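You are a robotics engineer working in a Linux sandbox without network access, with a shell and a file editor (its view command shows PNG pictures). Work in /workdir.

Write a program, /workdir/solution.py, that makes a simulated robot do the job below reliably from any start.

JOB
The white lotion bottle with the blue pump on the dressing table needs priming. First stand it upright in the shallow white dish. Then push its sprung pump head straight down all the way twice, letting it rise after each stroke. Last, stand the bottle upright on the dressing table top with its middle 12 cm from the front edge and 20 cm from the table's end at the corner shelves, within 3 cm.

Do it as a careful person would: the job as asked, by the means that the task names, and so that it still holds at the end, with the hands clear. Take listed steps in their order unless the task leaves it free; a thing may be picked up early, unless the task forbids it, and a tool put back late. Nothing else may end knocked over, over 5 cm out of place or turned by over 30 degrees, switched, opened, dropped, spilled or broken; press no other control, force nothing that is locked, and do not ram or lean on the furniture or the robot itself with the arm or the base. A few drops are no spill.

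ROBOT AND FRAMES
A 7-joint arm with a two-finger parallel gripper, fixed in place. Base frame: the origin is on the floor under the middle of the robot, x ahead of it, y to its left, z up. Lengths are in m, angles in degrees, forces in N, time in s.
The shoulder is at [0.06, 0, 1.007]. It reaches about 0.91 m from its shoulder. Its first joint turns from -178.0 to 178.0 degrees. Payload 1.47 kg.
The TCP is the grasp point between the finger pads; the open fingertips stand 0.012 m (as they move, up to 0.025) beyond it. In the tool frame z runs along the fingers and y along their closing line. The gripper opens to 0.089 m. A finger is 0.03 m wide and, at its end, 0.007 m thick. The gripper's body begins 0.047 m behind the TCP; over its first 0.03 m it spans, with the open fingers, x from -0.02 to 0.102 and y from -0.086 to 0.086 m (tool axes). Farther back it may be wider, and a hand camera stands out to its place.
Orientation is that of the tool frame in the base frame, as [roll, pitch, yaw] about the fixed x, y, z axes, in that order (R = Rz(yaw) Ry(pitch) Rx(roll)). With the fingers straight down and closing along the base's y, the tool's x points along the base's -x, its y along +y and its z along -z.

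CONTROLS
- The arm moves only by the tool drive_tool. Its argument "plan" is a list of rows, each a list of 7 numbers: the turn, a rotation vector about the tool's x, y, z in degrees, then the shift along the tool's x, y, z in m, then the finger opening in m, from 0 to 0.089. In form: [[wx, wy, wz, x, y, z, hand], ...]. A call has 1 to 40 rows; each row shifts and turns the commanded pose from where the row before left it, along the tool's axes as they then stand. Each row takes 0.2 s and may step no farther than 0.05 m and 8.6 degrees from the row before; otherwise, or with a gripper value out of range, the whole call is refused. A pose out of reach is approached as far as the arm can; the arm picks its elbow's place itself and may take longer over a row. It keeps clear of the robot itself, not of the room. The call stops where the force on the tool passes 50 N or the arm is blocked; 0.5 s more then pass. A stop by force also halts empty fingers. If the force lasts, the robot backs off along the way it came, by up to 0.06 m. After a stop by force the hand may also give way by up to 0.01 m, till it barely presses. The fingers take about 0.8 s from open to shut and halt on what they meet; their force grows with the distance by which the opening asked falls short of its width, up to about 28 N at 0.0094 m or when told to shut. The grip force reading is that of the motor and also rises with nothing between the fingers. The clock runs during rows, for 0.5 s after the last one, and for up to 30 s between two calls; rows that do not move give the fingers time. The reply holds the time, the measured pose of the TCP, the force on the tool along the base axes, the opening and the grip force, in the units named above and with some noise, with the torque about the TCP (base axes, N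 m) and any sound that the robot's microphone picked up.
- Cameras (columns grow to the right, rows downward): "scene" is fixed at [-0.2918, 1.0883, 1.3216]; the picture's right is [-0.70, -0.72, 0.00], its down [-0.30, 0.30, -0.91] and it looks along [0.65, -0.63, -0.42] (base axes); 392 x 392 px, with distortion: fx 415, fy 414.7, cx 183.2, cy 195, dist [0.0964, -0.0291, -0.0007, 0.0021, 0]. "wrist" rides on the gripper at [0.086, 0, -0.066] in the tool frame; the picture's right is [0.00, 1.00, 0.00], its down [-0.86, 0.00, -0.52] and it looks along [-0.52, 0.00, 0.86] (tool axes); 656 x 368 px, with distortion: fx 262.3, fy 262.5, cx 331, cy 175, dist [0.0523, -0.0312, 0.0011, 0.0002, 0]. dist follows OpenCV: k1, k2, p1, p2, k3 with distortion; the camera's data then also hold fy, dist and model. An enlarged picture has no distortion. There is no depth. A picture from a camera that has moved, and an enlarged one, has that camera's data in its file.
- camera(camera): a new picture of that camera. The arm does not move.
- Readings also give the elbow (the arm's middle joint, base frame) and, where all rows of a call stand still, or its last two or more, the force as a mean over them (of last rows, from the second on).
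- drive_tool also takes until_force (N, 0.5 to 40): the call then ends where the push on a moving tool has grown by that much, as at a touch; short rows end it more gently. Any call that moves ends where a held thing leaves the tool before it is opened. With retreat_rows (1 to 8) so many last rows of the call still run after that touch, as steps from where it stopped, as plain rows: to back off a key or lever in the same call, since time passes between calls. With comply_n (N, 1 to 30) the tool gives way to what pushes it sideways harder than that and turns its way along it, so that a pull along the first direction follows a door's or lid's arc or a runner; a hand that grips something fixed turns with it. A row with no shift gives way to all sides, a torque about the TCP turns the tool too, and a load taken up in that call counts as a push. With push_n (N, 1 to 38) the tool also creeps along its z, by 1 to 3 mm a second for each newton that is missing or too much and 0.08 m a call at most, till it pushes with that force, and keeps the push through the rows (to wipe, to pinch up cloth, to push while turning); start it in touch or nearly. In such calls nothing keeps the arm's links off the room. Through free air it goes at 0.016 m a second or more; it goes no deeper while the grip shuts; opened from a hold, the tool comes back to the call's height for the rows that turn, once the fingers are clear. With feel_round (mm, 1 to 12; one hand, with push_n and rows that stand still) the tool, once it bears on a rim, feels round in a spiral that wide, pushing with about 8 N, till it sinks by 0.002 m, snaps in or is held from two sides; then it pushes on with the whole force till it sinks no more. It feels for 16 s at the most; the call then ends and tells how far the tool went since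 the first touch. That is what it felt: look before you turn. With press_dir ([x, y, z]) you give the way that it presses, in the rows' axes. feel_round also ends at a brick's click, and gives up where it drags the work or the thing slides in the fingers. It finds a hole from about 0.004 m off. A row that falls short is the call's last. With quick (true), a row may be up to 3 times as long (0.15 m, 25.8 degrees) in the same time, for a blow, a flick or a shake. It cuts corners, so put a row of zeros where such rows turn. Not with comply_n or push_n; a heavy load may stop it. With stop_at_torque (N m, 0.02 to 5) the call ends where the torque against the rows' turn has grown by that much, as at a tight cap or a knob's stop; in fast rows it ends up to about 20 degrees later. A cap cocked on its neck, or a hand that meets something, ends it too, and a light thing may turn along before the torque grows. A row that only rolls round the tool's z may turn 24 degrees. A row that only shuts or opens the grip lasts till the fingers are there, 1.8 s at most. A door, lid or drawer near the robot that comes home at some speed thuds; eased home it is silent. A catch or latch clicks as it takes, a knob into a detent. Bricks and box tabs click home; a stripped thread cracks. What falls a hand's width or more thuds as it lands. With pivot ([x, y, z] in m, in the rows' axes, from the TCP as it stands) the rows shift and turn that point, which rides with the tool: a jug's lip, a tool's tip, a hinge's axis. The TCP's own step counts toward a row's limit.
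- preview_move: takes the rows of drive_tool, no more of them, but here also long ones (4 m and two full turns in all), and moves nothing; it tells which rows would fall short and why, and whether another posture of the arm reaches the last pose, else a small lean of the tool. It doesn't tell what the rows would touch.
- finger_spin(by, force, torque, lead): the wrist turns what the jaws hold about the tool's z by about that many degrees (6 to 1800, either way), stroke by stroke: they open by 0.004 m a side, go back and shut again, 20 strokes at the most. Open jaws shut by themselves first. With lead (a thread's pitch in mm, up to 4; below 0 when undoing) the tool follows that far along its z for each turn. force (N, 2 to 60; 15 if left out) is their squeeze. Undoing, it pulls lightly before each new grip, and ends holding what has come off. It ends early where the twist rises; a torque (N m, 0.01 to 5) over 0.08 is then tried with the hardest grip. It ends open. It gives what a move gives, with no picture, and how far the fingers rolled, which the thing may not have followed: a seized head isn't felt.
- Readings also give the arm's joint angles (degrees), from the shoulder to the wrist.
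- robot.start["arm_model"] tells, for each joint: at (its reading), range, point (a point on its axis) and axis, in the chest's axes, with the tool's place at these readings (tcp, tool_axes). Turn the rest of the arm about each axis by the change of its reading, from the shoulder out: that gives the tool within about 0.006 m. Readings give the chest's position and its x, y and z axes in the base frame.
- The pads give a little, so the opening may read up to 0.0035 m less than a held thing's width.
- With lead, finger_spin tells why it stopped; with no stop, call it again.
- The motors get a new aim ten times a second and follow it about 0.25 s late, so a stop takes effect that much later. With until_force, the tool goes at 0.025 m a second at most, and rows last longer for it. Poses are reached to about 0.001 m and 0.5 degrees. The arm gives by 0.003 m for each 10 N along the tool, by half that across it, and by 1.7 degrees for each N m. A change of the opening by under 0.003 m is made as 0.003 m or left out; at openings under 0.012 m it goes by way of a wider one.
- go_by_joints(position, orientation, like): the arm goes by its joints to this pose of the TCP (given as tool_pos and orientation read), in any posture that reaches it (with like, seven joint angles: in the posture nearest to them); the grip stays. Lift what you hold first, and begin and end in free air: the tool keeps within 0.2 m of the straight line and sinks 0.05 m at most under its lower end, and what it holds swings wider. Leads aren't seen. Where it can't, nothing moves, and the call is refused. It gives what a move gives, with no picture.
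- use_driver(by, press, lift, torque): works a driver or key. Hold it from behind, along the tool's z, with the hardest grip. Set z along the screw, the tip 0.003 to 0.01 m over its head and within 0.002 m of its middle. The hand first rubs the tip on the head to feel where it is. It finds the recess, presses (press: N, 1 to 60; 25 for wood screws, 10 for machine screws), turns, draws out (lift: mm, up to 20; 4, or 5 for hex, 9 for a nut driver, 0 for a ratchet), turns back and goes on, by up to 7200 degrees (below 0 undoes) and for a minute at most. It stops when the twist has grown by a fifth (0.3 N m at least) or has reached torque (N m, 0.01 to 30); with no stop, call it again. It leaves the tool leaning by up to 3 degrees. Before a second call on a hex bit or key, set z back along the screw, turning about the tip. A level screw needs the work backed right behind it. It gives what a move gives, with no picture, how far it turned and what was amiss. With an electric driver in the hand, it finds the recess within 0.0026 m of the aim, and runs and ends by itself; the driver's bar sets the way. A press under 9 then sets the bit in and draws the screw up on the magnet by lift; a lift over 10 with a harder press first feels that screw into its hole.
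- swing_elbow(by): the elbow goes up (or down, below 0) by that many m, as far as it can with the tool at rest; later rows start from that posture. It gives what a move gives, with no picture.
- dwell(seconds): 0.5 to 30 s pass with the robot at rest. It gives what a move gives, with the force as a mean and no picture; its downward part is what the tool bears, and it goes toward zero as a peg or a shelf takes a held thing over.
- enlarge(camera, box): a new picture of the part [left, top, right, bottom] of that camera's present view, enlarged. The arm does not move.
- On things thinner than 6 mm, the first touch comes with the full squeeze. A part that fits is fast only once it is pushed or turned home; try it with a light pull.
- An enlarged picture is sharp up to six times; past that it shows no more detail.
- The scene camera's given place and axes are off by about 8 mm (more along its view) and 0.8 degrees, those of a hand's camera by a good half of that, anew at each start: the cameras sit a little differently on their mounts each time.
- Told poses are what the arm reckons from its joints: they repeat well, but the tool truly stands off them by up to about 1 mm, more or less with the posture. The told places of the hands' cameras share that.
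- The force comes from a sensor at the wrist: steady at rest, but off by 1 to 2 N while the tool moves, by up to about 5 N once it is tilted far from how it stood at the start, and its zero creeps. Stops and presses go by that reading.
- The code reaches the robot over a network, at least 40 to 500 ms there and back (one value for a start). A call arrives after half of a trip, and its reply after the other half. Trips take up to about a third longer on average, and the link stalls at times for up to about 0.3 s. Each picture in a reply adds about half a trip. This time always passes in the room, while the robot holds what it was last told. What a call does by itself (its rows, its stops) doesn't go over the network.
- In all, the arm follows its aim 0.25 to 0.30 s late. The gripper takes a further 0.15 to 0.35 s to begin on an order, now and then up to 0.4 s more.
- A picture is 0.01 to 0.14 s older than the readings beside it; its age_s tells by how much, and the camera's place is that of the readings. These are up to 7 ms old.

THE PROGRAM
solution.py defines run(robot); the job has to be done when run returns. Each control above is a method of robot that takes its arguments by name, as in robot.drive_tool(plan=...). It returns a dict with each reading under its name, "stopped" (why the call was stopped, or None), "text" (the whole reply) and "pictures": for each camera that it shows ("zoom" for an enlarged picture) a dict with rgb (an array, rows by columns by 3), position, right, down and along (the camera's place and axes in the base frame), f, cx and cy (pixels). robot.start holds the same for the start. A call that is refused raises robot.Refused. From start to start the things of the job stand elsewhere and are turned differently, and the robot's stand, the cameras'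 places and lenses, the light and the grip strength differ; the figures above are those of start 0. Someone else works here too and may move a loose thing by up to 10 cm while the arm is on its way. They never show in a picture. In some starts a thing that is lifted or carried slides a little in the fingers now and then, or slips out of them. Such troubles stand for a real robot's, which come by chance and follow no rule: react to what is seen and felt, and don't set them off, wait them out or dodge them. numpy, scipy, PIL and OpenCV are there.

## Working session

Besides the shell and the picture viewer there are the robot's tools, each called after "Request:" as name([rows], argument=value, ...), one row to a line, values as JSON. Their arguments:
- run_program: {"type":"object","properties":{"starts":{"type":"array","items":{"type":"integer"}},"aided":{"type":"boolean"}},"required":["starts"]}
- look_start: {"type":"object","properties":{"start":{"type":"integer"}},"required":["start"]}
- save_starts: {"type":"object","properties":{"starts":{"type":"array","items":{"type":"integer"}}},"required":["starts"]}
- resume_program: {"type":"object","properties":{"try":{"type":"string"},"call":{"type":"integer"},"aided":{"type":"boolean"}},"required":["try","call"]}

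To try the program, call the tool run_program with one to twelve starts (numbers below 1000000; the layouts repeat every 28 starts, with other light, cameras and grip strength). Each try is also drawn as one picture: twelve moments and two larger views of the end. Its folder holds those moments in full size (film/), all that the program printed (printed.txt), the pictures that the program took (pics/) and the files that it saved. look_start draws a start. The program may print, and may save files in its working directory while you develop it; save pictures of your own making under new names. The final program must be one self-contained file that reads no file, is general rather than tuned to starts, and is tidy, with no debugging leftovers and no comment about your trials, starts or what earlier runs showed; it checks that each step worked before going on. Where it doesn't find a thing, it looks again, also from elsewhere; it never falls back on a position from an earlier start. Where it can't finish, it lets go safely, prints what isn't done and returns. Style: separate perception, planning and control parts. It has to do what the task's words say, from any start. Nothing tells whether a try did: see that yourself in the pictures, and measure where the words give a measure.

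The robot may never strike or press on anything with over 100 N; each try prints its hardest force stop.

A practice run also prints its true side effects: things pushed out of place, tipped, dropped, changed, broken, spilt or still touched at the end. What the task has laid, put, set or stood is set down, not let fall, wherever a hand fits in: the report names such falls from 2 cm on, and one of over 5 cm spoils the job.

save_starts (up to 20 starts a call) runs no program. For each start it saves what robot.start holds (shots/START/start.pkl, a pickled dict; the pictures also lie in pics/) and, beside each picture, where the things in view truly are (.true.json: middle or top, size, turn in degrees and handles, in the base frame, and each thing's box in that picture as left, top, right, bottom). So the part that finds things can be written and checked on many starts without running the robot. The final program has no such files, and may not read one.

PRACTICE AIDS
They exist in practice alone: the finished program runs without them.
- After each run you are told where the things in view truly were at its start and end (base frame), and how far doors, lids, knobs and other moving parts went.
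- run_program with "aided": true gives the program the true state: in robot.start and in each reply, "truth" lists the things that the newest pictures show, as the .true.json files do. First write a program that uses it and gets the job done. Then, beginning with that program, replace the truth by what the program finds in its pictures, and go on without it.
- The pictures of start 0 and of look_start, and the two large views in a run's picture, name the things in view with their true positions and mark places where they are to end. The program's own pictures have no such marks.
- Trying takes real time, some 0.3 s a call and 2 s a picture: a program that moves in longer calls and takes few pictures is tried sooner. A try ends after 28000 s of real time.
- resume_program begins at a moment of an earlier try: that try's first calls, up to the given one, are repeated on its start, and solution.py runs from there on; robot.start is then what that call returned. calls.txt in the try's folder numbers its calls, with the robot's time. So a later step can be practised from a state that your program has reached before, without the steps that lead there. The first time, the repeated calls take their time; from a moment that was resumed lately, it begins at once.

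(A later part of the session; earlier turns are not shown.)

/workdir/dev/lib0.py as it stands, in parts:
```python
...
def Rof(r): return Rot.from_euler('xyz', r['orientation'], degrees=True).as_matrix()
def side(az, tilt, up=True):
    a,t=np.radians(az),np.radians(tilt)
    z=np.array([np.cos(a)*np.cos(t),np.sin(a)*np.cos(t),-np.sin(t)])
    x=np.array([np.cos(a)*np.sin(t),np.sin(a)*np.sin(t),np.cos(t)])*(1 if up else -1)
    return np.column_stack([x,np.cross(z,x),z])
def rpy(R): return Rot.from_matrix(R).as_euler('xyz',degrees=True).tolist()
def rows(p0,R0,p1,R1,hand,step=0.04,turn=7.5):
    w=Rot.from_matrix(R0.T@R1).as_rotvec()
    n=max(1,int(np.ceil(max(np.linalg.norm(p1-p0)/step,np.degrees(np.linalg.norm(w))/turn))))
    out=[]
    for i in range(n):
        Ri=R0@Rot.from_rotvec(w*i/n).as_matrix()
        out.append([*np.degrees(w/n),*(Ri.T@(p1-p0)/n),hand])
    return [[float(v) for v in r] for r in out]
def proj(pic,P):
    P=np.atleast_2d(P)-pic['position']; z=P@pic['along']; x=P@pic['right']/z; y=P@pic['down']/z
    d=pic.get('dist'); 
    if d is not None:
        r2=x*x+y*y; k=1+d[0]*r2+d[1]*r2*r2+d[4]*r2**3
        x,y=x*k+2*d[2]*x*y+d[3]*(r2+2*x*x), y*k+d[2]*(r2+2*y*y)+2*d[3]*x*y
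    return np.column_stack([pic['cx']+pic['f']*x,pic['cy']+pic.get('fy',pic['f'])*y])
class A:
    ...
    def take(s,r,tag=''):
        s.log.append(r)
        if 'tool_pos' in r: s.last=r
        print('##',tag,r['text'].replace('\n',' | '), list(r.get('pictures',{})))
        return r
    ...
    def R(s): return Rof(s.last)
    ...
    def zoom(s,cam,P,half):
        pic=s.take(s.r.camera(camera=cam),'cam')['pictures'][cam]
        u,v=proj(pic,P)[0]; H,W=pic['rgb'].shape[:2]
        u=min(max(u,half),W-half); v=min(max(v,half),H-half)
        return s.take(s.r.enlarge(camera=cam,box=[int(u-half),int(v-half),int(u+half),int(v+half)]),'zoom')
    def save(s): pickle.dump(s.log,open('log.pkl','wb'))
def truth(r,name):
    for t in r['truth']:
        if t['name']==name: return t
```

View /workdir/dev/m.png

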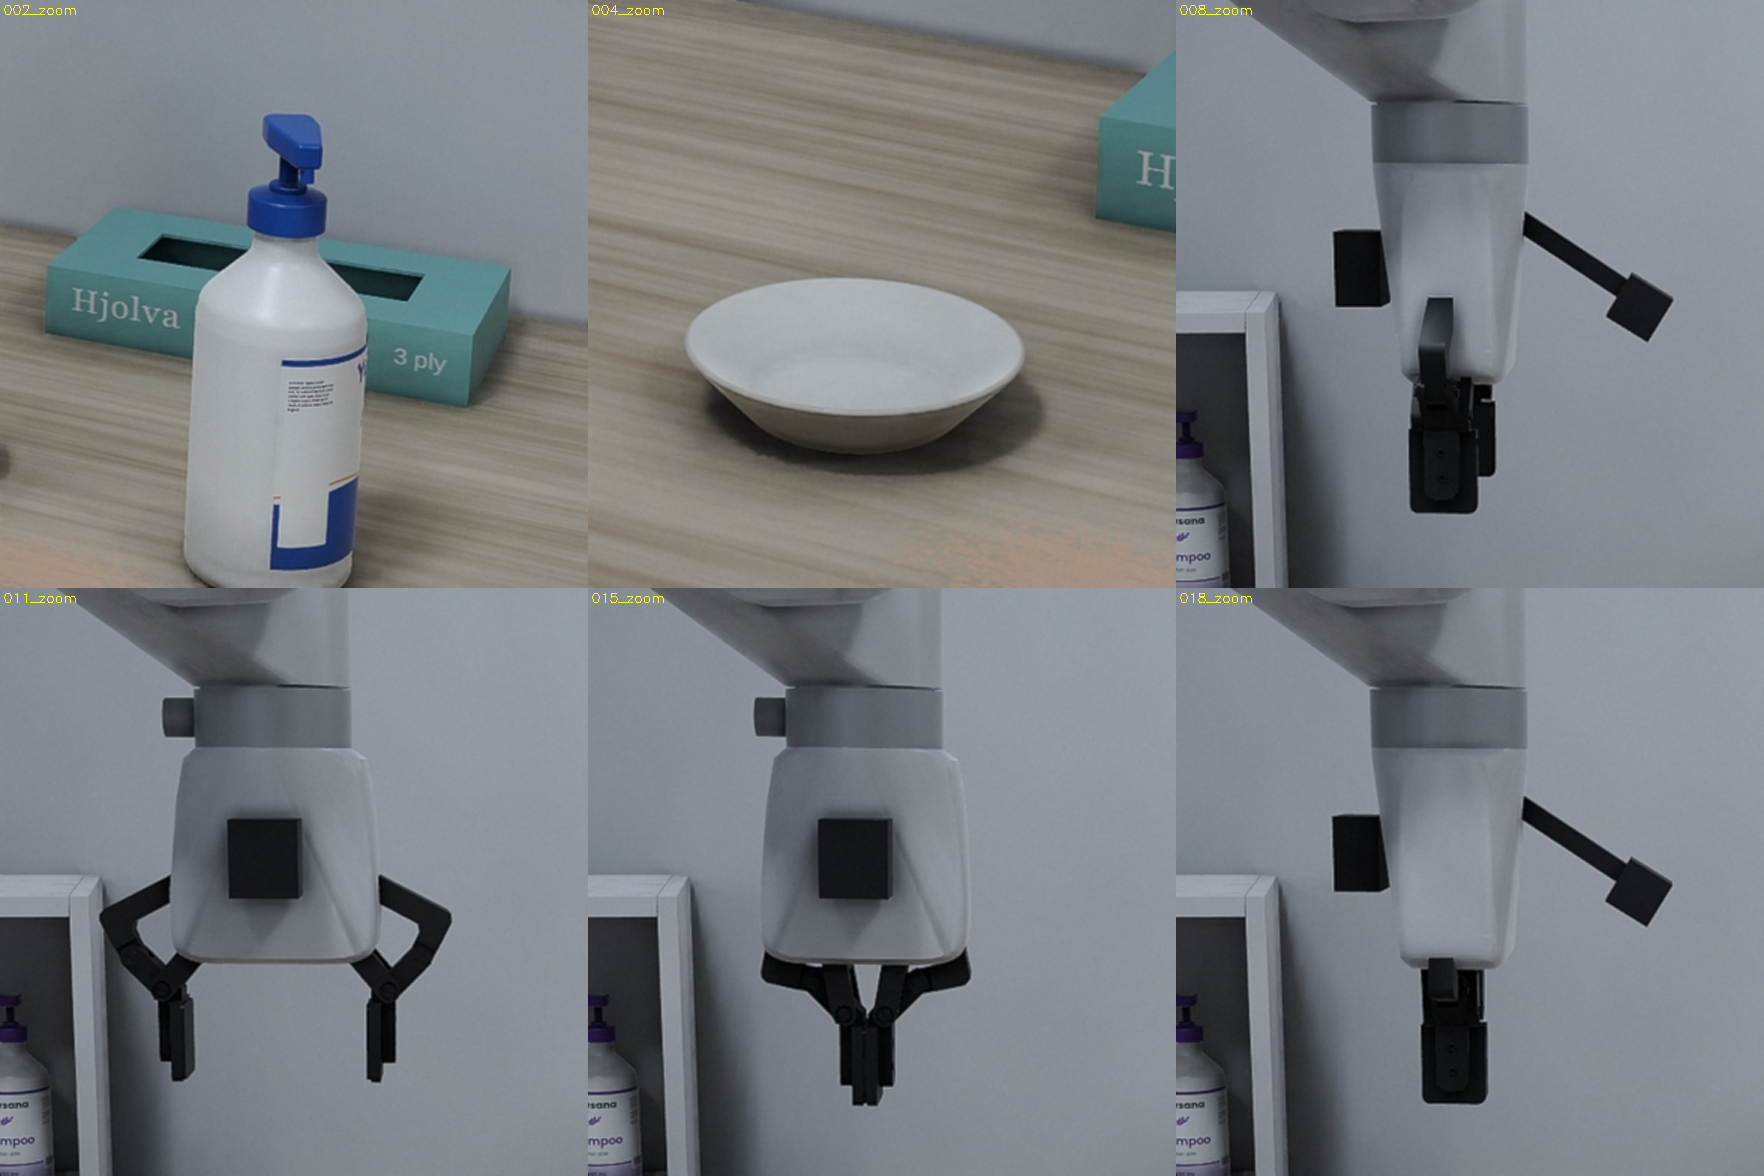

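View /workdir/dev/m2.png

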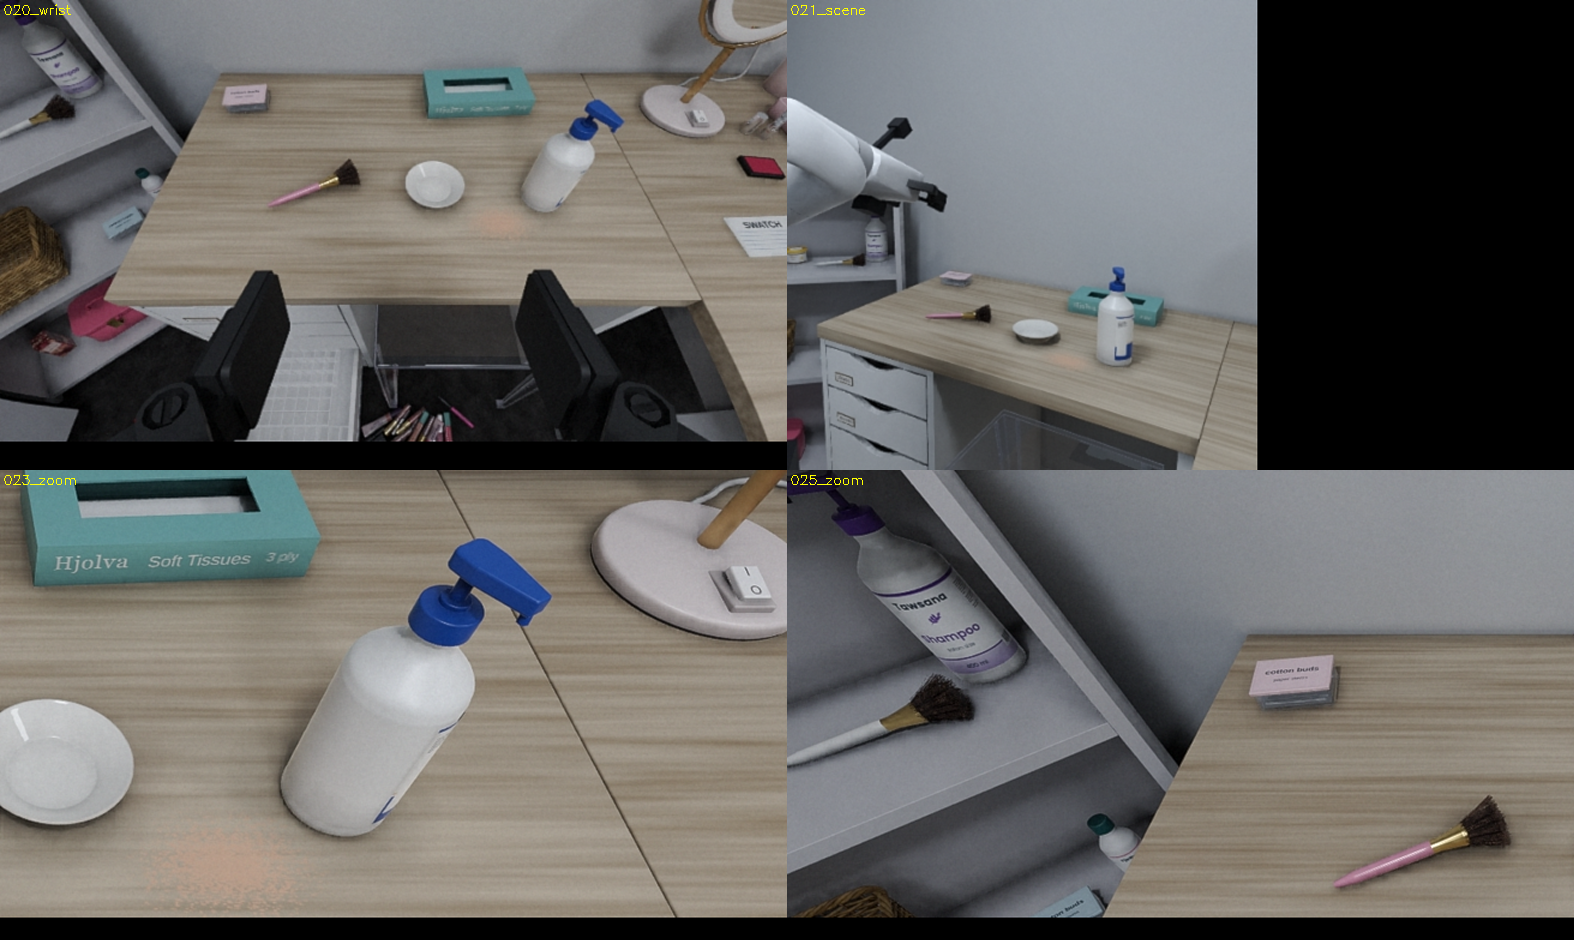

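```bash
cd /workdir; cat > dev/rect.py <<'E'
import sys; sys.path.insert(0,'dev')
from lib0 import *
def rect(pic,O,U,V,ur,vr,res,grid):
    us=np.arange(ur[0],ur[1],res); vs=np.arange(vr[1],vr[0],-res)
    uu,vv=np.meshgrid(us,vs); P=O+uu.reshape(-1,1)*U+vv.reshape(-1,1)*V
    q=proj(pic,P).astype(np.float32).reshape(*uu.shape,2)
    im=cv2.remap(pic['rgb'][:,:,::-1].copy(),q[...,0],q[...,1],cv2.INTER_CUBIC)
    im=(255*(im/255.)**0.7).astype(np.uint8); ov=im.copy()
    for u in np.arange(np.ceil(ur[0]/grid)*grid,ur[1],grid):
        x=int(round((u-ur[0])/res)); cv2.line(ov,(x,0),(x,im.shape[0]),(0,255,0),1); cv2.putText(im,f'{u*1000:.0f}',(x+1,10),0,0.35,(0,0,255))
    for v in np.arange(np.ceil(vr[0]/grid)*grid,vr[1],grid):
        y=int(round((vr[1]-v)/res)); cv2.line(ov,(0,y),(im.shape[1],y),(0,255,0),1); cv2.putText(im,f'{v*1000:.0f}',(0,y-1),0,0.35,(0,0,255))
    return cv2.addWeighted(im,0.75,ov,0.25,0)
if __name__=='__main__':
    L=pickle.load(open('runs/004_start12/log.pkl','rb'))
    ims=[]
    for iz,im_,ax in ((7,5,0),(17,15,0),(10,8,1)):
        r=L[im_];R=Rof(r)
        ims.append(rect(L[iz]['pictures']['zoom'],np.array(r['tool_pos']),R[:,ax],-R[:,2],(-0.1,0.12),(-0.04,0.2),0.0004,0.02))
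    cv2.imwrite('dev/m.png',np.hstack(ims))
    pic=L[19]['pictures']['wrist']
    u=np.array([1,-1,0])/2**.5;v=np.array([1,1,0])/2**.5
    a=rect(pic,np.array([0.594,0.538,0.735]),u,v,(-0.6,0.6),(-0.35,0.35),0.001,0.05)
    z=L[2]['pictures']['zoom'];B=np.array([0.771,0.341,0.735]);d=B-z['position'];d[2]=0;d/=np.linalg.norm(d)
    b=rect(z,B,np.array([d[1],-d[0],0]),np.array([0,0,1.]),(-0.07,0.07),(-0.02,0.225),0.00035,0.01)
    h=min(a.shape[0],b.shape[0]);cv2.imwrite('dev/m2.png',np.hstack([a[:h],b[:h]]))
E
python3 dev/rect.py
```

```text
(no output)
```

View /workdir/dev/m.png

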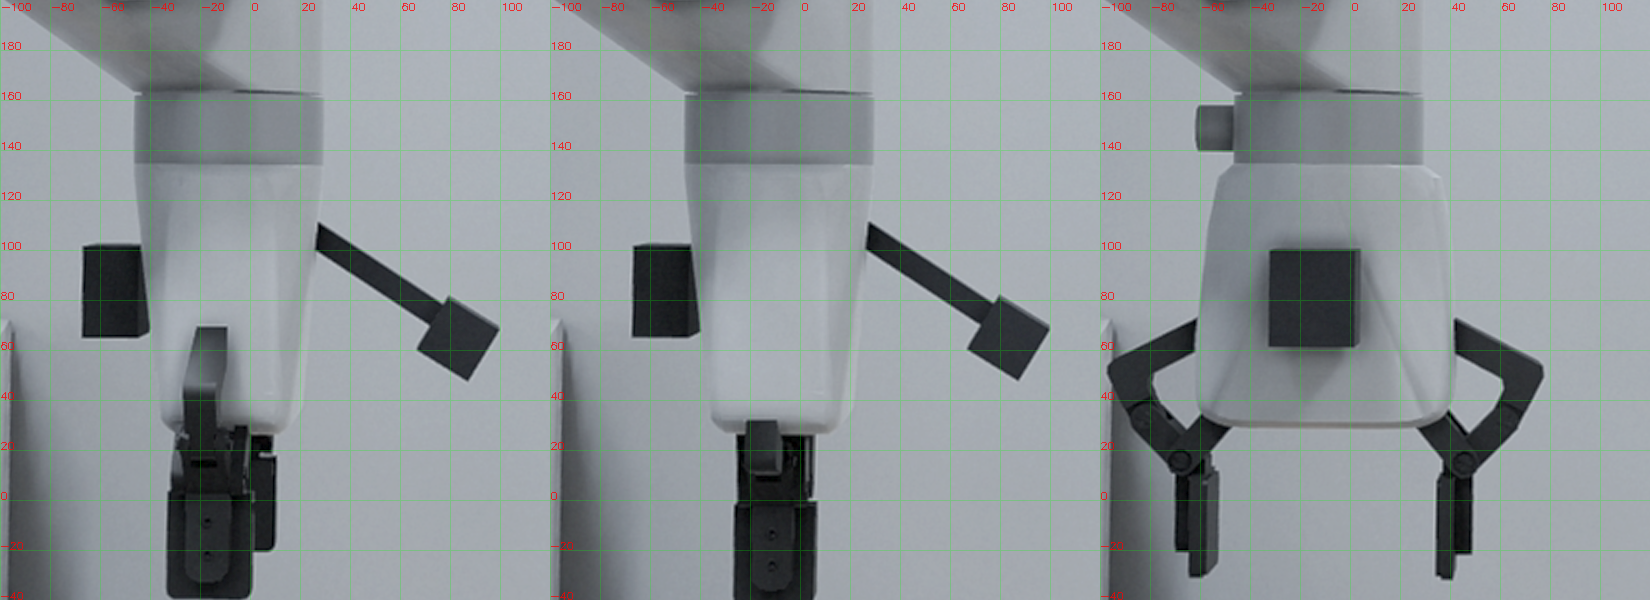

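View /workdir/dev/m2.png

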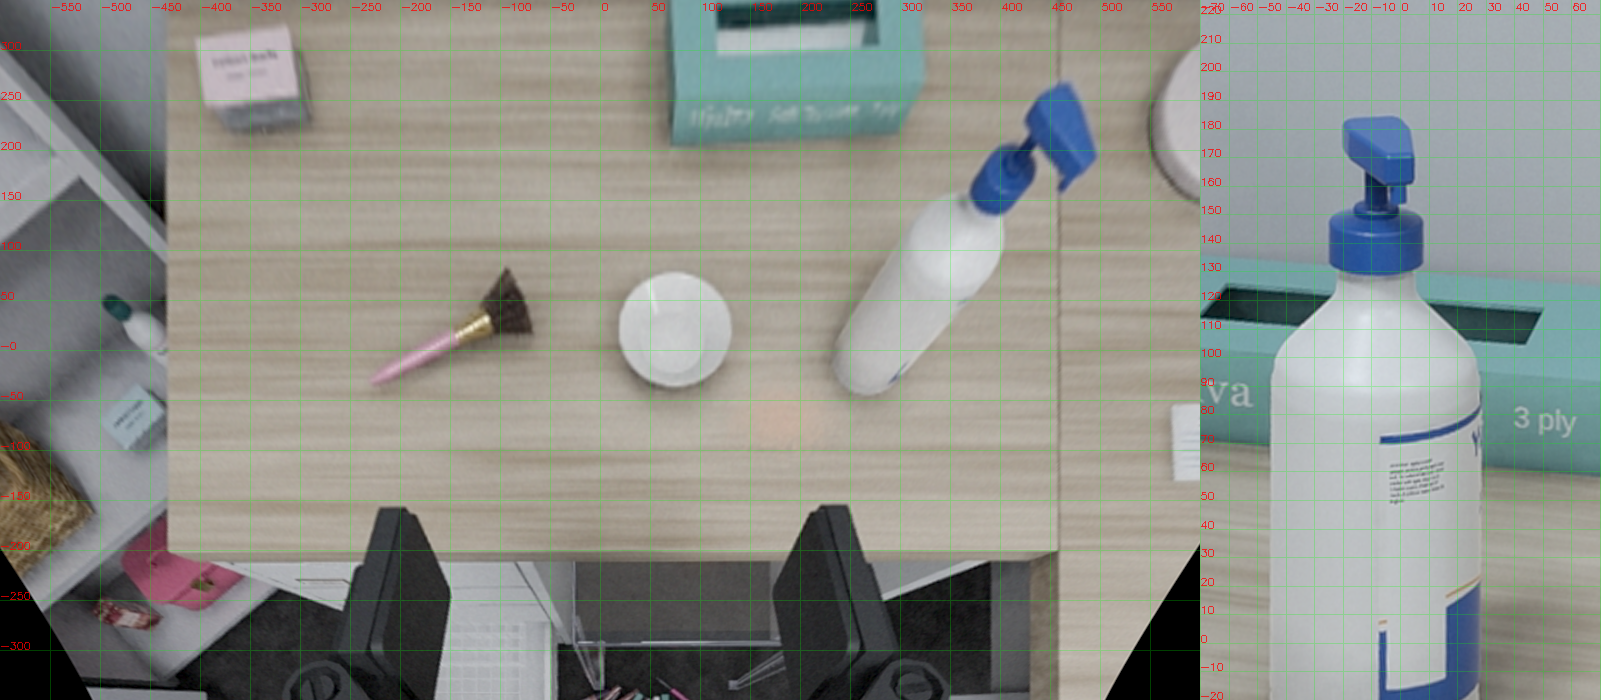

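```bash
cd /workdir; cat > dev/lib1.py <<'E'
SH=np.array([0.06,0.0]); TZ=0.735
def face(xy,back,h,tilt=15):
    d=np.array(xy[:2])-SH; az=np.arctan2(d[1],d[0]); e=d/np.linalg.norm(d)
    return np.array([*(np.array(xy[:2])-back*e),TZ+h]), side(np.degrees(az),tilt)
class B(A):
    def take(s,r,tag=''):
        s.log.append(r)
        if 'tool_pos' in r:
            s.last=r
            tr=[(t['name'][-6:],t.get('centre'),t.get('tilt'),t.get('now')) for t in r.get('truth',[]) if 'centre' in t]
            print(len(s.log)-1,tag,'t',r['t'],r['tool_pos'],r['orientation'],'F',r['contact_force'],'M',r['moment'],'w',r['grip_width'],r['grip_force'],'q',r['joint angles'],r['stopped'],[l for l in r['text'].split('\n') if l.split(':')[0] not in ('t','tool_pos','orientation','contact_force','moment','grip_width','grip_force','joint angles','elbow','chest position','chest axes',"joints allow a turn about the tool's z of")])
        else:
            print(len(s.log)-1,tag,[(t['name'][-6:],t.get('centre'),t.get('tilt'),t.get('now')) for t in r.get('truth',[]) if 'centre' in t])
        return r
    def sync(s): s.cp,s.cR=s.p,s.R
    def go(s,pose,hand=None,step=0.04,still=0,**k):
        p,R=pose
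        if hand is not None: s.hand=hand
        pl=rows(s.cp,s.cR,p,R,s.hand,step)+[[0,0,0,0,0,0,s.hand]]*still
        for i in range(0,len(pl),40):
            r=s.take(s.r.drive_tool(plan=pl[i:i+40],**k),'go%s'%np.round(p,4))
            if r['stopped']: s.sync(); return r
        s.cp,s.cR=p,R
        return r
    def cam(s,c='wrist'): return s.take(s.r.camera(camera=c),'cam '+c)
E
cat dev/lib0.py dev/lib1.py - > solution.py <<'E'
def run(robot):
    a=B(robot)
    Bp=np.array(truth(robot.start,'body lotion pump bottle')['centre'])
    D=np.array(truth(robot.start,'trinket dish')['centre'])
    T=truth(robot.start,'dressing table top'); y=np.radians(T['yaw']); u=np.array([np.cos(y),np.sin(y)]); v=np.array([-u[1],u[0]])
    G=np.array(T['top'][:2])-0.24*u-0.08*v
    p,R=face(T['top'],0.33,0.36,25)
    az=np.degrees(np.arctan2(p[1],p[0]-0.06))
    a.take(robot.go_by_joints(position=p.tolist(),orientation=rpy(R),like=[az,-40,0,160,0,0,0]),'gbj'); a.cp,a.cR=p,R
    a.cam()
    a.go(face(D,0.14,0.20)); a.cam()
    a.go(face(Bp,0.15,0.22)); a.cam()
    a.go(face(Bp,0.08,0.10)); a.cam()
    a.go(face(Bp,0.004,0.10),step=0.015); a.cam()
    a.go(face(Bp,0.004,0.10),hand=0.0); a.cam()
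    a.take(robot.dwell(seconds=0.5))
    a.go(face(Bp,0.004,0.14),step=0.01,still=3); a.cam()
    a.go(face(D,0.004,0.14),step=0.02,still=3); a.cam(); a.cam('scene')
    a.go(face(D,0.004,0.095),step=0.002,until_force=4)
    a.take(robot.dwell(seconds=0.5)); a.cam()
    a.go((a.cp,a.cR),still=2)
    a.go((a.cp,a.cR),still=2)
    a.go((a.cp,a.cR),hand=0.089); a.cam()
    a.go(face(D,0.09,0.104),step=0.02); a.cam()
    a.go(face(D,0.12,0.23)); a.cam()
    a.go(face(D,0.12,0.23),hand=0.0); a.cam()
    a.go(face(D,0.0203,0.209+0.021+0.012)); a.cam(); a.zoom('scene',D+[0,0,0.2],33)
    for k in range(40):
        r=a.go(face(D,0.0203,0.209+0.021+0.006-0.001*k),still=2)
        a.cam()
        if r['contact_force'][2]>38 or r['stopped']: break
    a.zoom('scene',D+[0,0,0.2],33)
    a.go(face(D,0.0203,0.209+0.021+0.012)); a.cam(); a.cam()
    a.save()
E
```

```text
(no output)
```

Request:
run_program(starts=[12], aided=true)

```text
start 12: the program ran to its end; ended at 147 s after 120 calls; force stops 0; side effects: body lotion pump was pressed out of turn; picture: runs/005_start12/film.png
truly, at the start (base frame, m): body lotion pump bottle middle [0.771, 0.341, 0.823], turned 73.0 degrees; trinket dish middle [0.643, 0.49, 0.747], turned -20.0 degrees; body lotion pump bottle pump middle [0.768, 0.332, 0.933], slid to -0.0 (shut 0.0, open 0.013); dressing table top top [0.594, 0.538, 0.735], turned -45.0 degrees
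truly, at the end (base frame, m): body lotion pump bottle middle [0.645, 0.493, 0.831], turned 88.0 degrees; trinket dish middle [0.645, 0.492, 0.747], turned -21.0 degrees; body lotion pump bottle pump middle [0.645, 0.483, 0.941], slid to -0.0 (shut 0.0, open 0.013); dressing table top top [0.594, 0.538, 0.735], turned -45.0 degrees; makeup brush middle [0.484, 0.647, 0.751], turned -20.0 degrees; tissue box middle [0.912, 0.601, 0.755], turned -42.0 degrees; tissue middle [0.911, 0.6, 0.738], its own corners [[0.804, 0.631, 0.738], [0.953, 0.497, 0.738], [0.953, 0.497, 0.739], [0.804, 0.631, 0.739]], 52% lying open
truly, parts that move: body lotion pump bottle pump slides from 0 (shut) to 13 (open) mm: -0 at the start, -0 to 13 on the way, -0 at the end; mirror light switch turns from -10 (shut) to 10 (open) degrees: -10 at the start, -10 to -10 on the way, -10 at the end; top drawer slides from 0 (shut) to 410 (open) mm: 0 at the start, 0 to 0 on the way, 0 at the end
, 0.484, 0.929], None, 0.0126), (' brush', [0.484, 0.647, 0.751], 0, None), ('ue box', [0.912, 0.601, 0.755], 0, None), ('tissue', [0.911, 0.6, 0.738], None, None)]
112 go[0.6275 0.4769 0.933 ] t 139.5 [0.6297, 0.4785, 0.9549] [-179.9, -77.8, 40.0] F [-3.5, -5.3, 23.6] M [0.31, -0.29, 0.2] w 0.0 22.1 q [47.3, 44.2, -10.6, 104.3, -2.6, -46.0, 8.9] None ['mean force: [-3.47, -5.34, 23.47]']
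113 cam wrist [('bottle', [0.645, 0.493, 0.832], 0, None), ('t dish', [0.645, 0.492, 0.747], 0, None), ('e pump', [0.645, 0.483, 0.929], None, 0.0129), (' brush', [0.484, 0.647, 0.751], 0, None), ('ue box', [0.912, 0.601, 0.755], 0, None), ('tissue', [0.911, 0.6, 0.738], None, None)]
114 go[0.6275 0.4769 0.932 ] t 141.7 [0.6299, 0.4787, 0.9547] [-179.9, -77.9, 40.0] F [-3.4, -5.4, 24.6] M [0.32, -0.31, 0.2] w 0.0 21.8 q [47.3, 44.4, -10.6, 104.2, -2.6, -46.1, 8.9] None ['mean force: [-3.42, -5.4, 24.57]']
115 cam wrist [('bottle', [0.646, 0.493, 0.832], 0, None), ('t dish', [0.645, 0.492, 0.747], 0, None), ('e pump', [0.646, 0.483, 0.929], None, 0.013), (' brush', [0.484, 0.647, 0.751], 0, None), ('ue box', [0.912, 0.601, 0.755], 0, None), ('tissue', [0.911, 0.6, 0.738], None, None)]
116 cam [('bottle', [0.646, 0.493, 0.832], 0, None), ('t dish', [0.645, 0.492, 0.747], 0, None), ('e pump', [0.646, 0.483, 0.929], None, 0.013), (' brush', [0.484, 0.647, 0.751], 0, None), ('ue box', [0.912, 0.601, 0.755], 0, None), ('tissue', [0.911, 0.6, 0.738], None, None)]
117 zoom [('bottle', [0.646, 0.493, 0.832], 0, None), ('t dish', [0.645, 0.492, 0.747], 0, None), ('e pump', [0.646, 0.483, 0.929], None, 0.013), (' brush', [0.484, 0.647, 0.751], 0, None), ('ue box', [0.912, 0.601, 0.755], 0, None), ('tissue', [0.911, 0.6, 0.738], None, None)]
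118 go[0.6275 0.4769 0.977 ] t 145.3 [0.6282, 0.4773, 0.9747] [179.9, -75.0, 40.1] F [-0.7, -2.5, 0.2] M [0.09, 0.01, 0.21] w 0.0 23.0 q [47.0, 39.3, -10.2, 106.2, -3.9, -40.3, 8.9] None []
119 cam wrist [('bottle', [0.645, 0.493, 0.831], 0, None), ('t dish', [0.645, 0.492, 0.747], 0, None), ('e pump', [0.645, 0.483, 0.941], None, -0.0), (' brush', [0.484, 0.647, 0.751], 0, None), ('ue box', [0.912, 0.601, 0.755], 0, None), ('tissue', [0.911, 0.6, 0.738], None, None)]
120 cam wrist [('bottle', [0.645, 0.493, 0.831], 0, None), ('t dish', [0.645, 0.492, 0.747], 0, None), ('e pump', [0.645, 0.483, 0.941], None, -0.0), (' brush', [0.484, 0.647, 0.751], 0, None), ('ue box', [0.912, 0.601, 0.755], 0, None), ('tissue', [0.911, 0.6, 0.738], None, None)]
```

```bash
cd /workdir; sed -E "s/, \(' brush'.*//; s/\('t dish', /D/; s/\('bottle', /B/; s/\('e pump', /P/; s/, None\)//g; s/\['mean force.*//" runs/005_start12/printed.txt | awk 'NR<42 || /cam/ || (NR%4==2)' | awk 'NR<42 || !/cam/ || (NR%3==0)' | cut -c1-260
```

```text
1 gbj t 3.6 [0.3615, 0.3035, 1.095] [179.8, -65.1, 45.3] F [-0.3, -2.3, 0.1] M [0.14, -0.01, 0.18] w 0.0887 0.1 q [46.4, -41.0, 2.9, 165.7, 13.9, -9.9, -10.5] None []
2 cam wrist [B[0.771, 0.341, 0.823], 0, D[0.643, 0.49, 0.747], 0, P[0.768, 0.332, 0.933], None, -0.0)]
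3 go[0.5358 0.3999 0.935 ] t 6.6 [0.5364, 0.4004, 0.9345] [179.7, -75.1, 40.4] F [-0.7, -2.2, 0.1] M [0.07, -0.02, 0.17] w 0.0887 0.1 q [48.8, 31.1, -10.3, 133.2, -1.6, -59.1, 5.8] None []
4 cam wrist [B[0.771, 0.341, 0.823], 0, D[0.643, 0.49, 0.747], 0, P[0.768, 0.332, 0.933], None, -0.0)
5 go[0.6358 0.2761 0.955 ] t 9.2 [0.6355, 0.2767, 0.9545] [-180.0, -75.1, 25.7] F [-0.4, -1.9, 0.4] M [0.06, 0.03, 0.22] w 0.0887 0.0 q [38.4, 29.8, -15.1, 130.5, -2.9, -54.7, 8.8] None []
6 cam wrist [B[0.771, 0.341, 0.823], 0, D[0.643, 0.49, 0.747], 0, P[0.768, 0.332, 0.933], None, -0.0)
7 go[0.6989 0.3064 0.835 ] t 11.6 [0.6992, 0.3064, 0.8356] [179.8, -75.3, 25.7] F [-0.9, -2.2, 0.3] M [0.07, 0.01, 0.22] w 0.0887 0.1 q [35.9, 57.0, -13.7, 106.2, -0.4, -57.4, 12.0] None []
8 cam wrist [B[0.771, 0.341, 0.823], 0, D[0.643, 0.49, 0.747], 0, P[0.768, 0.332, 0.933], None, -0.0), ('ue box', [0.912, 0.601, 0.755], 0
9 go[0.7674 0.3393 0.835 ] t 14.4 [0.7673, 0.339, 0.8351] [179.9, -75.1, 25.6] F [-0.9, -2.4, -0.4] M [0.11, -0.07, 0.24] w 0.0887 0.0 q [33.1, 65.8, -12.7, 84.9, -1.0, -45.1, 12.5] None []
10 cam wrist [B[0.771, 0.341, 0.823], 0, D[0.643, 0.49, 0.747], 0, P[0.768, 0.332, 0.933], None, -0.0), ('ue box', [0.912, 0.601, 0.755], 0, ('tissue', [0.911, 0.6, 0.738], None
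11 go[0.7674 0.3393 0.835 ] t 17.4 [0.7671, 0.339, 0.8354] [179.9, -75.1, 25.7] F [-0.7, -2.2, 0.1] M [0.12, -0.08, 0.21] w 0.0713 27.7 q [33.2, 65.8, -12.7, 85.0, -1.0, -45.2, 12.5] None 
12 cam wrist [B[0.771, 0.341, 0.824], 0, D[0.643, 0.49, 0.747], 0, P[0.768, 0.332, 0.933], None, -0.0), ('ue box', [0.912, 0.601, 0.755], 0, ('tissue', [0.911, 0.6, 0.738], None
13  t 19.5 [0.7671, 0.339, 0.8354] [179.9, -75.1, 25.7] F [-0.4, -2.3, 0.2] M [0.11, -0.08, 0.22] w 0.0713 28.0 q [33.2, 65.8, -12.7, 85.0, -1.0, -45.2, 12.5] None 
14 go[0.7674 0.3393 0.875 ] t 22.0 [0.7675, 0.3398, 0.8747] [179.9, -75.1, 25.7] F [-0.7, -2.0, -4.3] M [0.08, -0.02, 0.22] w 0.0713 27.1 q [33.3, 59.7, -12.6, 88.7, -2.2, -42.9, 12.5] None 
15 cam wrist [B[0.771, 0.342, 0.863], 0, D[0.643, 0.49, 0.747], 0, P[0.768, 0.332, 0.973], None, -0.0), ('ue box', [0.912, 0.601, 0.755], 0, ('tissue', [0.911, 0.6, 0.738], None, ('h card', [0.976, 0.022, 0.736], 0
16 go[0.6399 0.4874 0.875 ] t 26.3 [0.6396, 0.4871, 0.8752] [-179.6, -74.8, 39.7] F [-0.6, -2.0, -4.2] M [0.05, 0.01, 0.15] w 0.0713 27.6 q [46.7, 55.4, -10.1, 97.1, -1.9, -46.9, 9.6] None 
17 cam wrist [B[0.643, 0.49, 0.863], 0, D[0.643, 0.49, 0.747], 0, P[0.643, 0.48, 0.973], None, -0.0)
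18 cam scene [B[0.643, 0.49, 0.863], 0, D[0.643, 0.49, 0.747], 0, P[0.643, 0.481, 0.973], None, -0.0)
19 go[0.6399 0.4874 0.83  ] t 32.4 [0.6396, 0.488, 0.8432] [179.9, -75.1, 40.1] F [-0.8, -2.1, -2.5] M [0.1, -0.04, 0.16] w 0.0713 27.6 q [46.4, 60.5, -9.7, 94.0, -0.8, -49.3, 9.1] stopped in row 19: the force on the tool changed by as much as was asked; the c
20  t 33.8 [0.6396, 0.4879, 0.8432] [180.0, -75.1, 40.0] F [-0.6, -1.7, -3.6] M [0.09, -0.01, 0.15] w 0.0713 27.6 q [46.4, 60.5, -9.7, 94.0, -0.9, -49.2, 9.1] None 
21 cam wrist [B[0.643, 0.491, 0.832], 0, D[0.643, 0.49, 0.747], 0, P[0.642, 0.481, 0.941], None, -0.0)
22 go[0.6396 0.488  0.8432] t 36.0 [0.6397, 0.4879, 0.8432] [179.9, -75.1, 40.1] F [-0.6, -2.1, -4.0] M [0.07, 0.03, 0.18] w 0.0713 27.4 q [46.4, 60.5, -9.7, 94.0, -0.8, -49.2, 9.1] None 
23 go[0.6396 0.488  0.8432] t 37.6 [0.6397, 0.4879, 0.8432] [179.9, -75.1, 40.1] F [-0.4, -2.1, -4.1] M [0.07, 0.02, 0.18] w 0.0713 27.2 q [46.4, 60.5, -9.7, 94.0, -0.8, -49.2, 9.1] None 
24 go[0.6396 0.488  0.8432] t 39.2 [0.6398, 0.488, 0.8436] [179.9, -75.1, 40.1] F [-0.5, -2.3, 0.2] M [0.08, 0.01, 0.19] w 0.0887 0.0 q [46.4, 60.5, -9.7, 94.0, -0.8, -49.2, 9.1] None 
25 cam wrist [B[0.643, 0.491, 0.831], 0, D[0.643, 0.49, 0.747], 0, P[0.643, 0.481, 0.941], None, -0.0)
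26 go[0.5741 0.4321 0.839 ] t 41.8 [0.5736, 0.4323, 0.8393] [180.0, -75.0, 40.1] F [-0.5, -2.3, 0.4] M [0.06, 0.03, 0.21] w 0.0887 0.0 q [47.8, 52.3, -9.6, 115.6, -0.2, -62.4, 7.8] None []
27 cam wrist [B[0.643, 0.491, 0.831], 0, D[0.643, 0.49, 0.747], 0, P[0.643, 0.481, 0.941], None, -0.0)
28 go[0.5511 0.4128 0.965 ] t 44.3 [0.5511, 0.4123, 0.9652] [179.9, -75.0, 40.2] F [-0.7, -2.3, 0.0] M [0.1, -0.04, 0.18] w 0.0887 0.0 q [48.7, 27.7, -10.4, 130.3, -2.2, -52.7, 5.8] None []
29 cam wrist [B[0.643, 0.491, 0.831], 0, D[0.643, 0.49, 0.747], 0, P[0.643, 0.481, 0.941], None, -0.0)
30 go[0.5511 0.4128 0.965 ] t 47.0 [0.5516, 0.4126, 0.9653] [179.9, -75.1, 40.2] F [-0.7, -2.3, 0.1] M [0.08, -0.02, 0.18] w 0.0 22.4 q [48.6, 27.8, -10.3, 130.2, -2.2, -52.8, 5.8] None 
31 cam wrist [B[0.643, 0.491, 0.831], 0, D[0.643, 0.49, 0.747], 0, P[0.643, 0.481, 0.941], None, -0.0)
32 go[0.6275 0.4769 0.977 ] t 49.3 [0.6276, 0.4765, 0.9775] [179.9, -75.0, 40.1] F [-0.8, -2.6, 0.3] M [0.08, -0.01, 0.2] w 0.0 22.6 q [46.1, 38.7, -8.7, 106.6, -3.4, -40.1, 7.6] None []
33 cam wrist [B[0.643, 0.491, 0.831], 0, D[0.643, 0.49, 0.747], 0, P[0.643, 0.481, 0.941], None, -0.0)
34 cam [B[0.643, 0.491, 0.831], 0, D[0.643, 0.49, 0.747], 0, P[0.643, 0.481, 0.941], None, -0.0)
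35 zoom [B[0.643, 0.491, 0.831], 0, D[0.643, 0.49, 0.747], 0, P[0.643, 0.481, 0.941], None, -0.0)
36 go[0.6275 0.4769 0.971 ] t 53.0 [0.6275, 0.4767, 0.971] [179.9, -75.0, 40.1] F [-0.7, -2.2, 0.1] M [0.08, -0.01, 0.18] w 0.0 22.8 q [46.1, 39.6, -8.7, 106.4, -3.2, -40.9, 7.6] None 
37 cam wrist [B[0.643, 0.491, 0.831], 0, D[0.643, 0.49, 0.747], 0, P[0.643, 0.481, 0.941], None, -0.0)
38 go[0.6275 0.4769 0.97  ] t 55.3 [0.6277, 0.4764, 0.9701] [179.9, -75.1, 40.1] F [-0.6, -2.3, -0.2] M [0.11, -0.04, 0.19] w 0.0 22.4 q [46.0, 39.7, -8.7, 106.4, -3.2, -41.0, 7.6] None 
39 cam wrist [B[0.643, 0.491, 0.831], 0, D[0.643, 0.49, 0.747], 0, P[0.643, 0.481, 0.941], None, -0.0)
40 go[0.6275 0.4769 0.969 ] t 57.5 [0.6275, 0.4765, 0.9692] [179.9, -75.1, 40.1] F [-0.7, -2.4, 0.5] M [0.08, 0.01, 0.2] w 0.0 22.1 q [46.0, 39.8, -8.7, 106.4, -3.2, -41.1, 7.6] None 
41 cam wrist [B[0.643, 0.491, 0.831], 0, D[0.643, 0.49, 0.747], 0, P[0.643, 0.481, 0.941], None, -0.0)
42 go[0.6275 0.4769 0.968 ] t 59.7 [0.6275, 0.4765, 0.9687] [179.9, -75.1, 40.1] F [-0.7, -2.3, 1.4] M [0.1, -0.02, 0.19] w 0.0 22.4 q [46.0, 39.9, -8.7, 106.3, -3.2, -41.2, 7.5] None 
46 go[0.6275 0.4769 0.966 ] t 64.3 [0.6276, 0.4764, 0.9675] [179.9, -75.3, 40.1] F [-1.0, -2.7, 3.3] M [0.09, -0.03, 0.18] w 0.0 21.8 q [46.0, 40.2, -8.7, 106.3, -3.1, -41.5, 7.5] None 
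50 go[0.6275 0.4769 0.964 ] t 68.8 [0.6279, 0.477, 0.9668] [179.9, -75.4, 40.1] F [-1.2, -2.9, 4.6] M [0.08, -0.03, 0.18] w 0.0 22.7 q [46.0, 40.4, -8.6, 106.1, -3.0, -41.7, 7.5] None 
54 go[0.6275 0.4769 0.962 ] t 73.5 [0.6275, 0.4766, 0.9658] [-180.0, -75.6, 40.1] F [-1.3, -3.3, 6.1] M [0.1, -0.03, 0.23] w 0.0 22.2 q [46.0, 40.6, -8.6, 106.1, -3.0, -42.1, 7.5] None 
58 go[0.6275 0.4769 0.96  ] t 77.8 [0.6279, 0.4772, 0.9651] [179.9, -75.7, 40.2] F [-1.3, -3.4, 7.7] M [0.11, -0.06, 0.18] w 0.0 22.6 q [47.5, 41.1, -10.8, 105.9, -3.6, -42.4, 9.3] None 
62 go[0.6275 0.4769 0.958 ] t 82.4 [0.6281, 0.4771, 0.9643] [179.9, -75.8, 40.2] F [-1.6, -3.6, 8.7] M [0.13, -0.08, 0.18] w 0.0 21.8 q [47.5, 41.3, -10.7, 105.8, -3.6, -42.6, 9.3] None 
66 go[0.6275 0.4769 0.956 ] t 86.9 [0.6281, 0.4773, 0.9634] [179.9, -76.0, 40.2] F [-1.8, -4.1, 9.7] M [0.16, -0.11, 0.21] w 0.0 22.4 q [47.4, 41.5, -10.7, 105.7, -3.5, -42.8, 9.3] None 
70 go[0.6275 0.4769 0.954 ] t 91.5 [0.629, 0.4774, 0.9629] [179.9, -76.2, 40.2] F [-1.7, -4.1, 10.8] M [0.18, -0.14, 0.22] w 0.0 22.1 q [47.4, 41.8, -10.7, 105.4, -3.5, -43.1, 9.2] None 
74 go[0.6275 0.4769 0.952 ] t 96.1 [0.6283, 0.4774, 0.9621] [179.9, -76.3, 40.2] F [-1.7, -3.8, 12.1] M [0.16, -0.13, 0.19] w 0.0 22.1 q [47.4, 42.0, -10.7, 105.5, -3.4, -43.5, 9.2] None 
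78 go[0.6275 0.4769 0.95  ] t 100.8 [0.6286, 0.4774, 0.9613] [180.0, -76.5, 40.1] F [-2.2, -4.0, 13.3] M [0.2, -0.16, 0.2] w 0.0 22.2 q [47.4, 42.2, -10.7, 105.4, -3.4, -43.8, 9.2] None 
82 go[0.6275 0.4769 0.948 ] t 105.2 [0.6289, 0.4778, 0.9606] [180.0, -76.6, 40.1] F [-2.4, -4.4, 14.8] M [0.2, -0.15, 0.21] w 0.0 21.8 q [47.4, 42.5, -10.7, 105.2, -3.2, -44.0, 9.2] None 
86 go[0.6275 0.4769 0.946 ] t 109.8 [0.629, 0.4777, 0.9597] [-180.0, -76.8, 40.1] F [-2.7, -4.6, 15.7] M [0.24, -0.19, 0.21] w 0.0 22.0 q [47.4, 42.7, -10.6, 105.1, -3.2, -44.2, 9.1] None 
90 go[0.6275 0.4769 0.944 ] t 114.4 [0.6288, 0.4779, 0.9588] [180.0, -77.0, 40.1] F [-2.7, -4.7, 17.6] M [0.21, -0.18, 0.2] w 0.0 22.2 q [47.4, 43.0, -10.6, 105.0, -3.0, -44.6, 9.1] None 
94 go[0.6275 0.4769 0.942 ] t 119.0 [0.6288, 0.4777, 0.9582] [-180.0, -77.1, 40.1] F [-2.7, -4.8, 18.1] M [0.27, -0.23, 0.22] w 0.0 22.0 q [47.4, 43.1, -10.6, 105.0, -3.0, -44.8, 9.1] None 
98 go[0.6275 0.4769 0.94  ] t 123.6 [0.6295, 0.4785, 0.9578] [-179.9, -77.2, 40.0] F [-2.9, -4.8, 19.2] M [0.25, -0.22, 0.21] w 0.0 21.7 q [47.4, 43.4, -10.6, 104.6, -2.9, -45.0, 9.0] None 
102 go[0.6275 0.4769 0.938 ] t 128.1 [0.6295, 0.4785, 0.9569] [180.0, -77.4, 40.1] F [-3.0, -5.0, 20.3] M [0.29, -0.27, 0.2] w 0.0 22.3 q [47.4, 43.7, -10.6, 104.6, -2.8, -45.3, 9.0] None 
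106 go[0.6275 0.4769 0.936 ] t 132.7 [0.6293, 0.4784, 0.9564] [-180.0, -77.6, 40.0] F [-3.2, -4.9, 21.4] M [0.29, -0.29, 0.17] w 0.0 22.4 q [47.4, 43.9, -10.6, 104.5, -2.7, -45.6, 9.0] None 
110 go[0.6275 0.4769 0.934 ] t 137.3 [0.6298, 0.4788, 0.9552] [-179.9, -77.7, 40.0] F [-3.3, -5.2, 23.0] M [0.31, -0.29, 0.2] w 0.0 22.1 q [47.4, 44.2, -10.6, 104.3, -2.6, -45.8, 8.9] None 
114 go[0.6275 0.4769 0.932 ] t 141.7 [0.6299, 0.4787, 0.9547] [-179.9, -77.9, 40.0] F [-3.4, -5.4, 24.6] M [0.32, -0.31, 0.2] w 0.0 21.8 q [47.3, 44.4, -10.6, 104.2, -2.6, -46.1, 8.9] None 
118 go[0.6275 0.4769 0.977 ] t 145.3 [0.6282, 0.4773, 0.9747] [179.9, -75.0, 40.1] F [-0.7, -2.5, 0.2] M [0.09, 0.01, 0.21] w 0.0 23.0 q [47.0, 39.3, -10.2, 106.2, -3.9, -40.3, 8.9] None []
```

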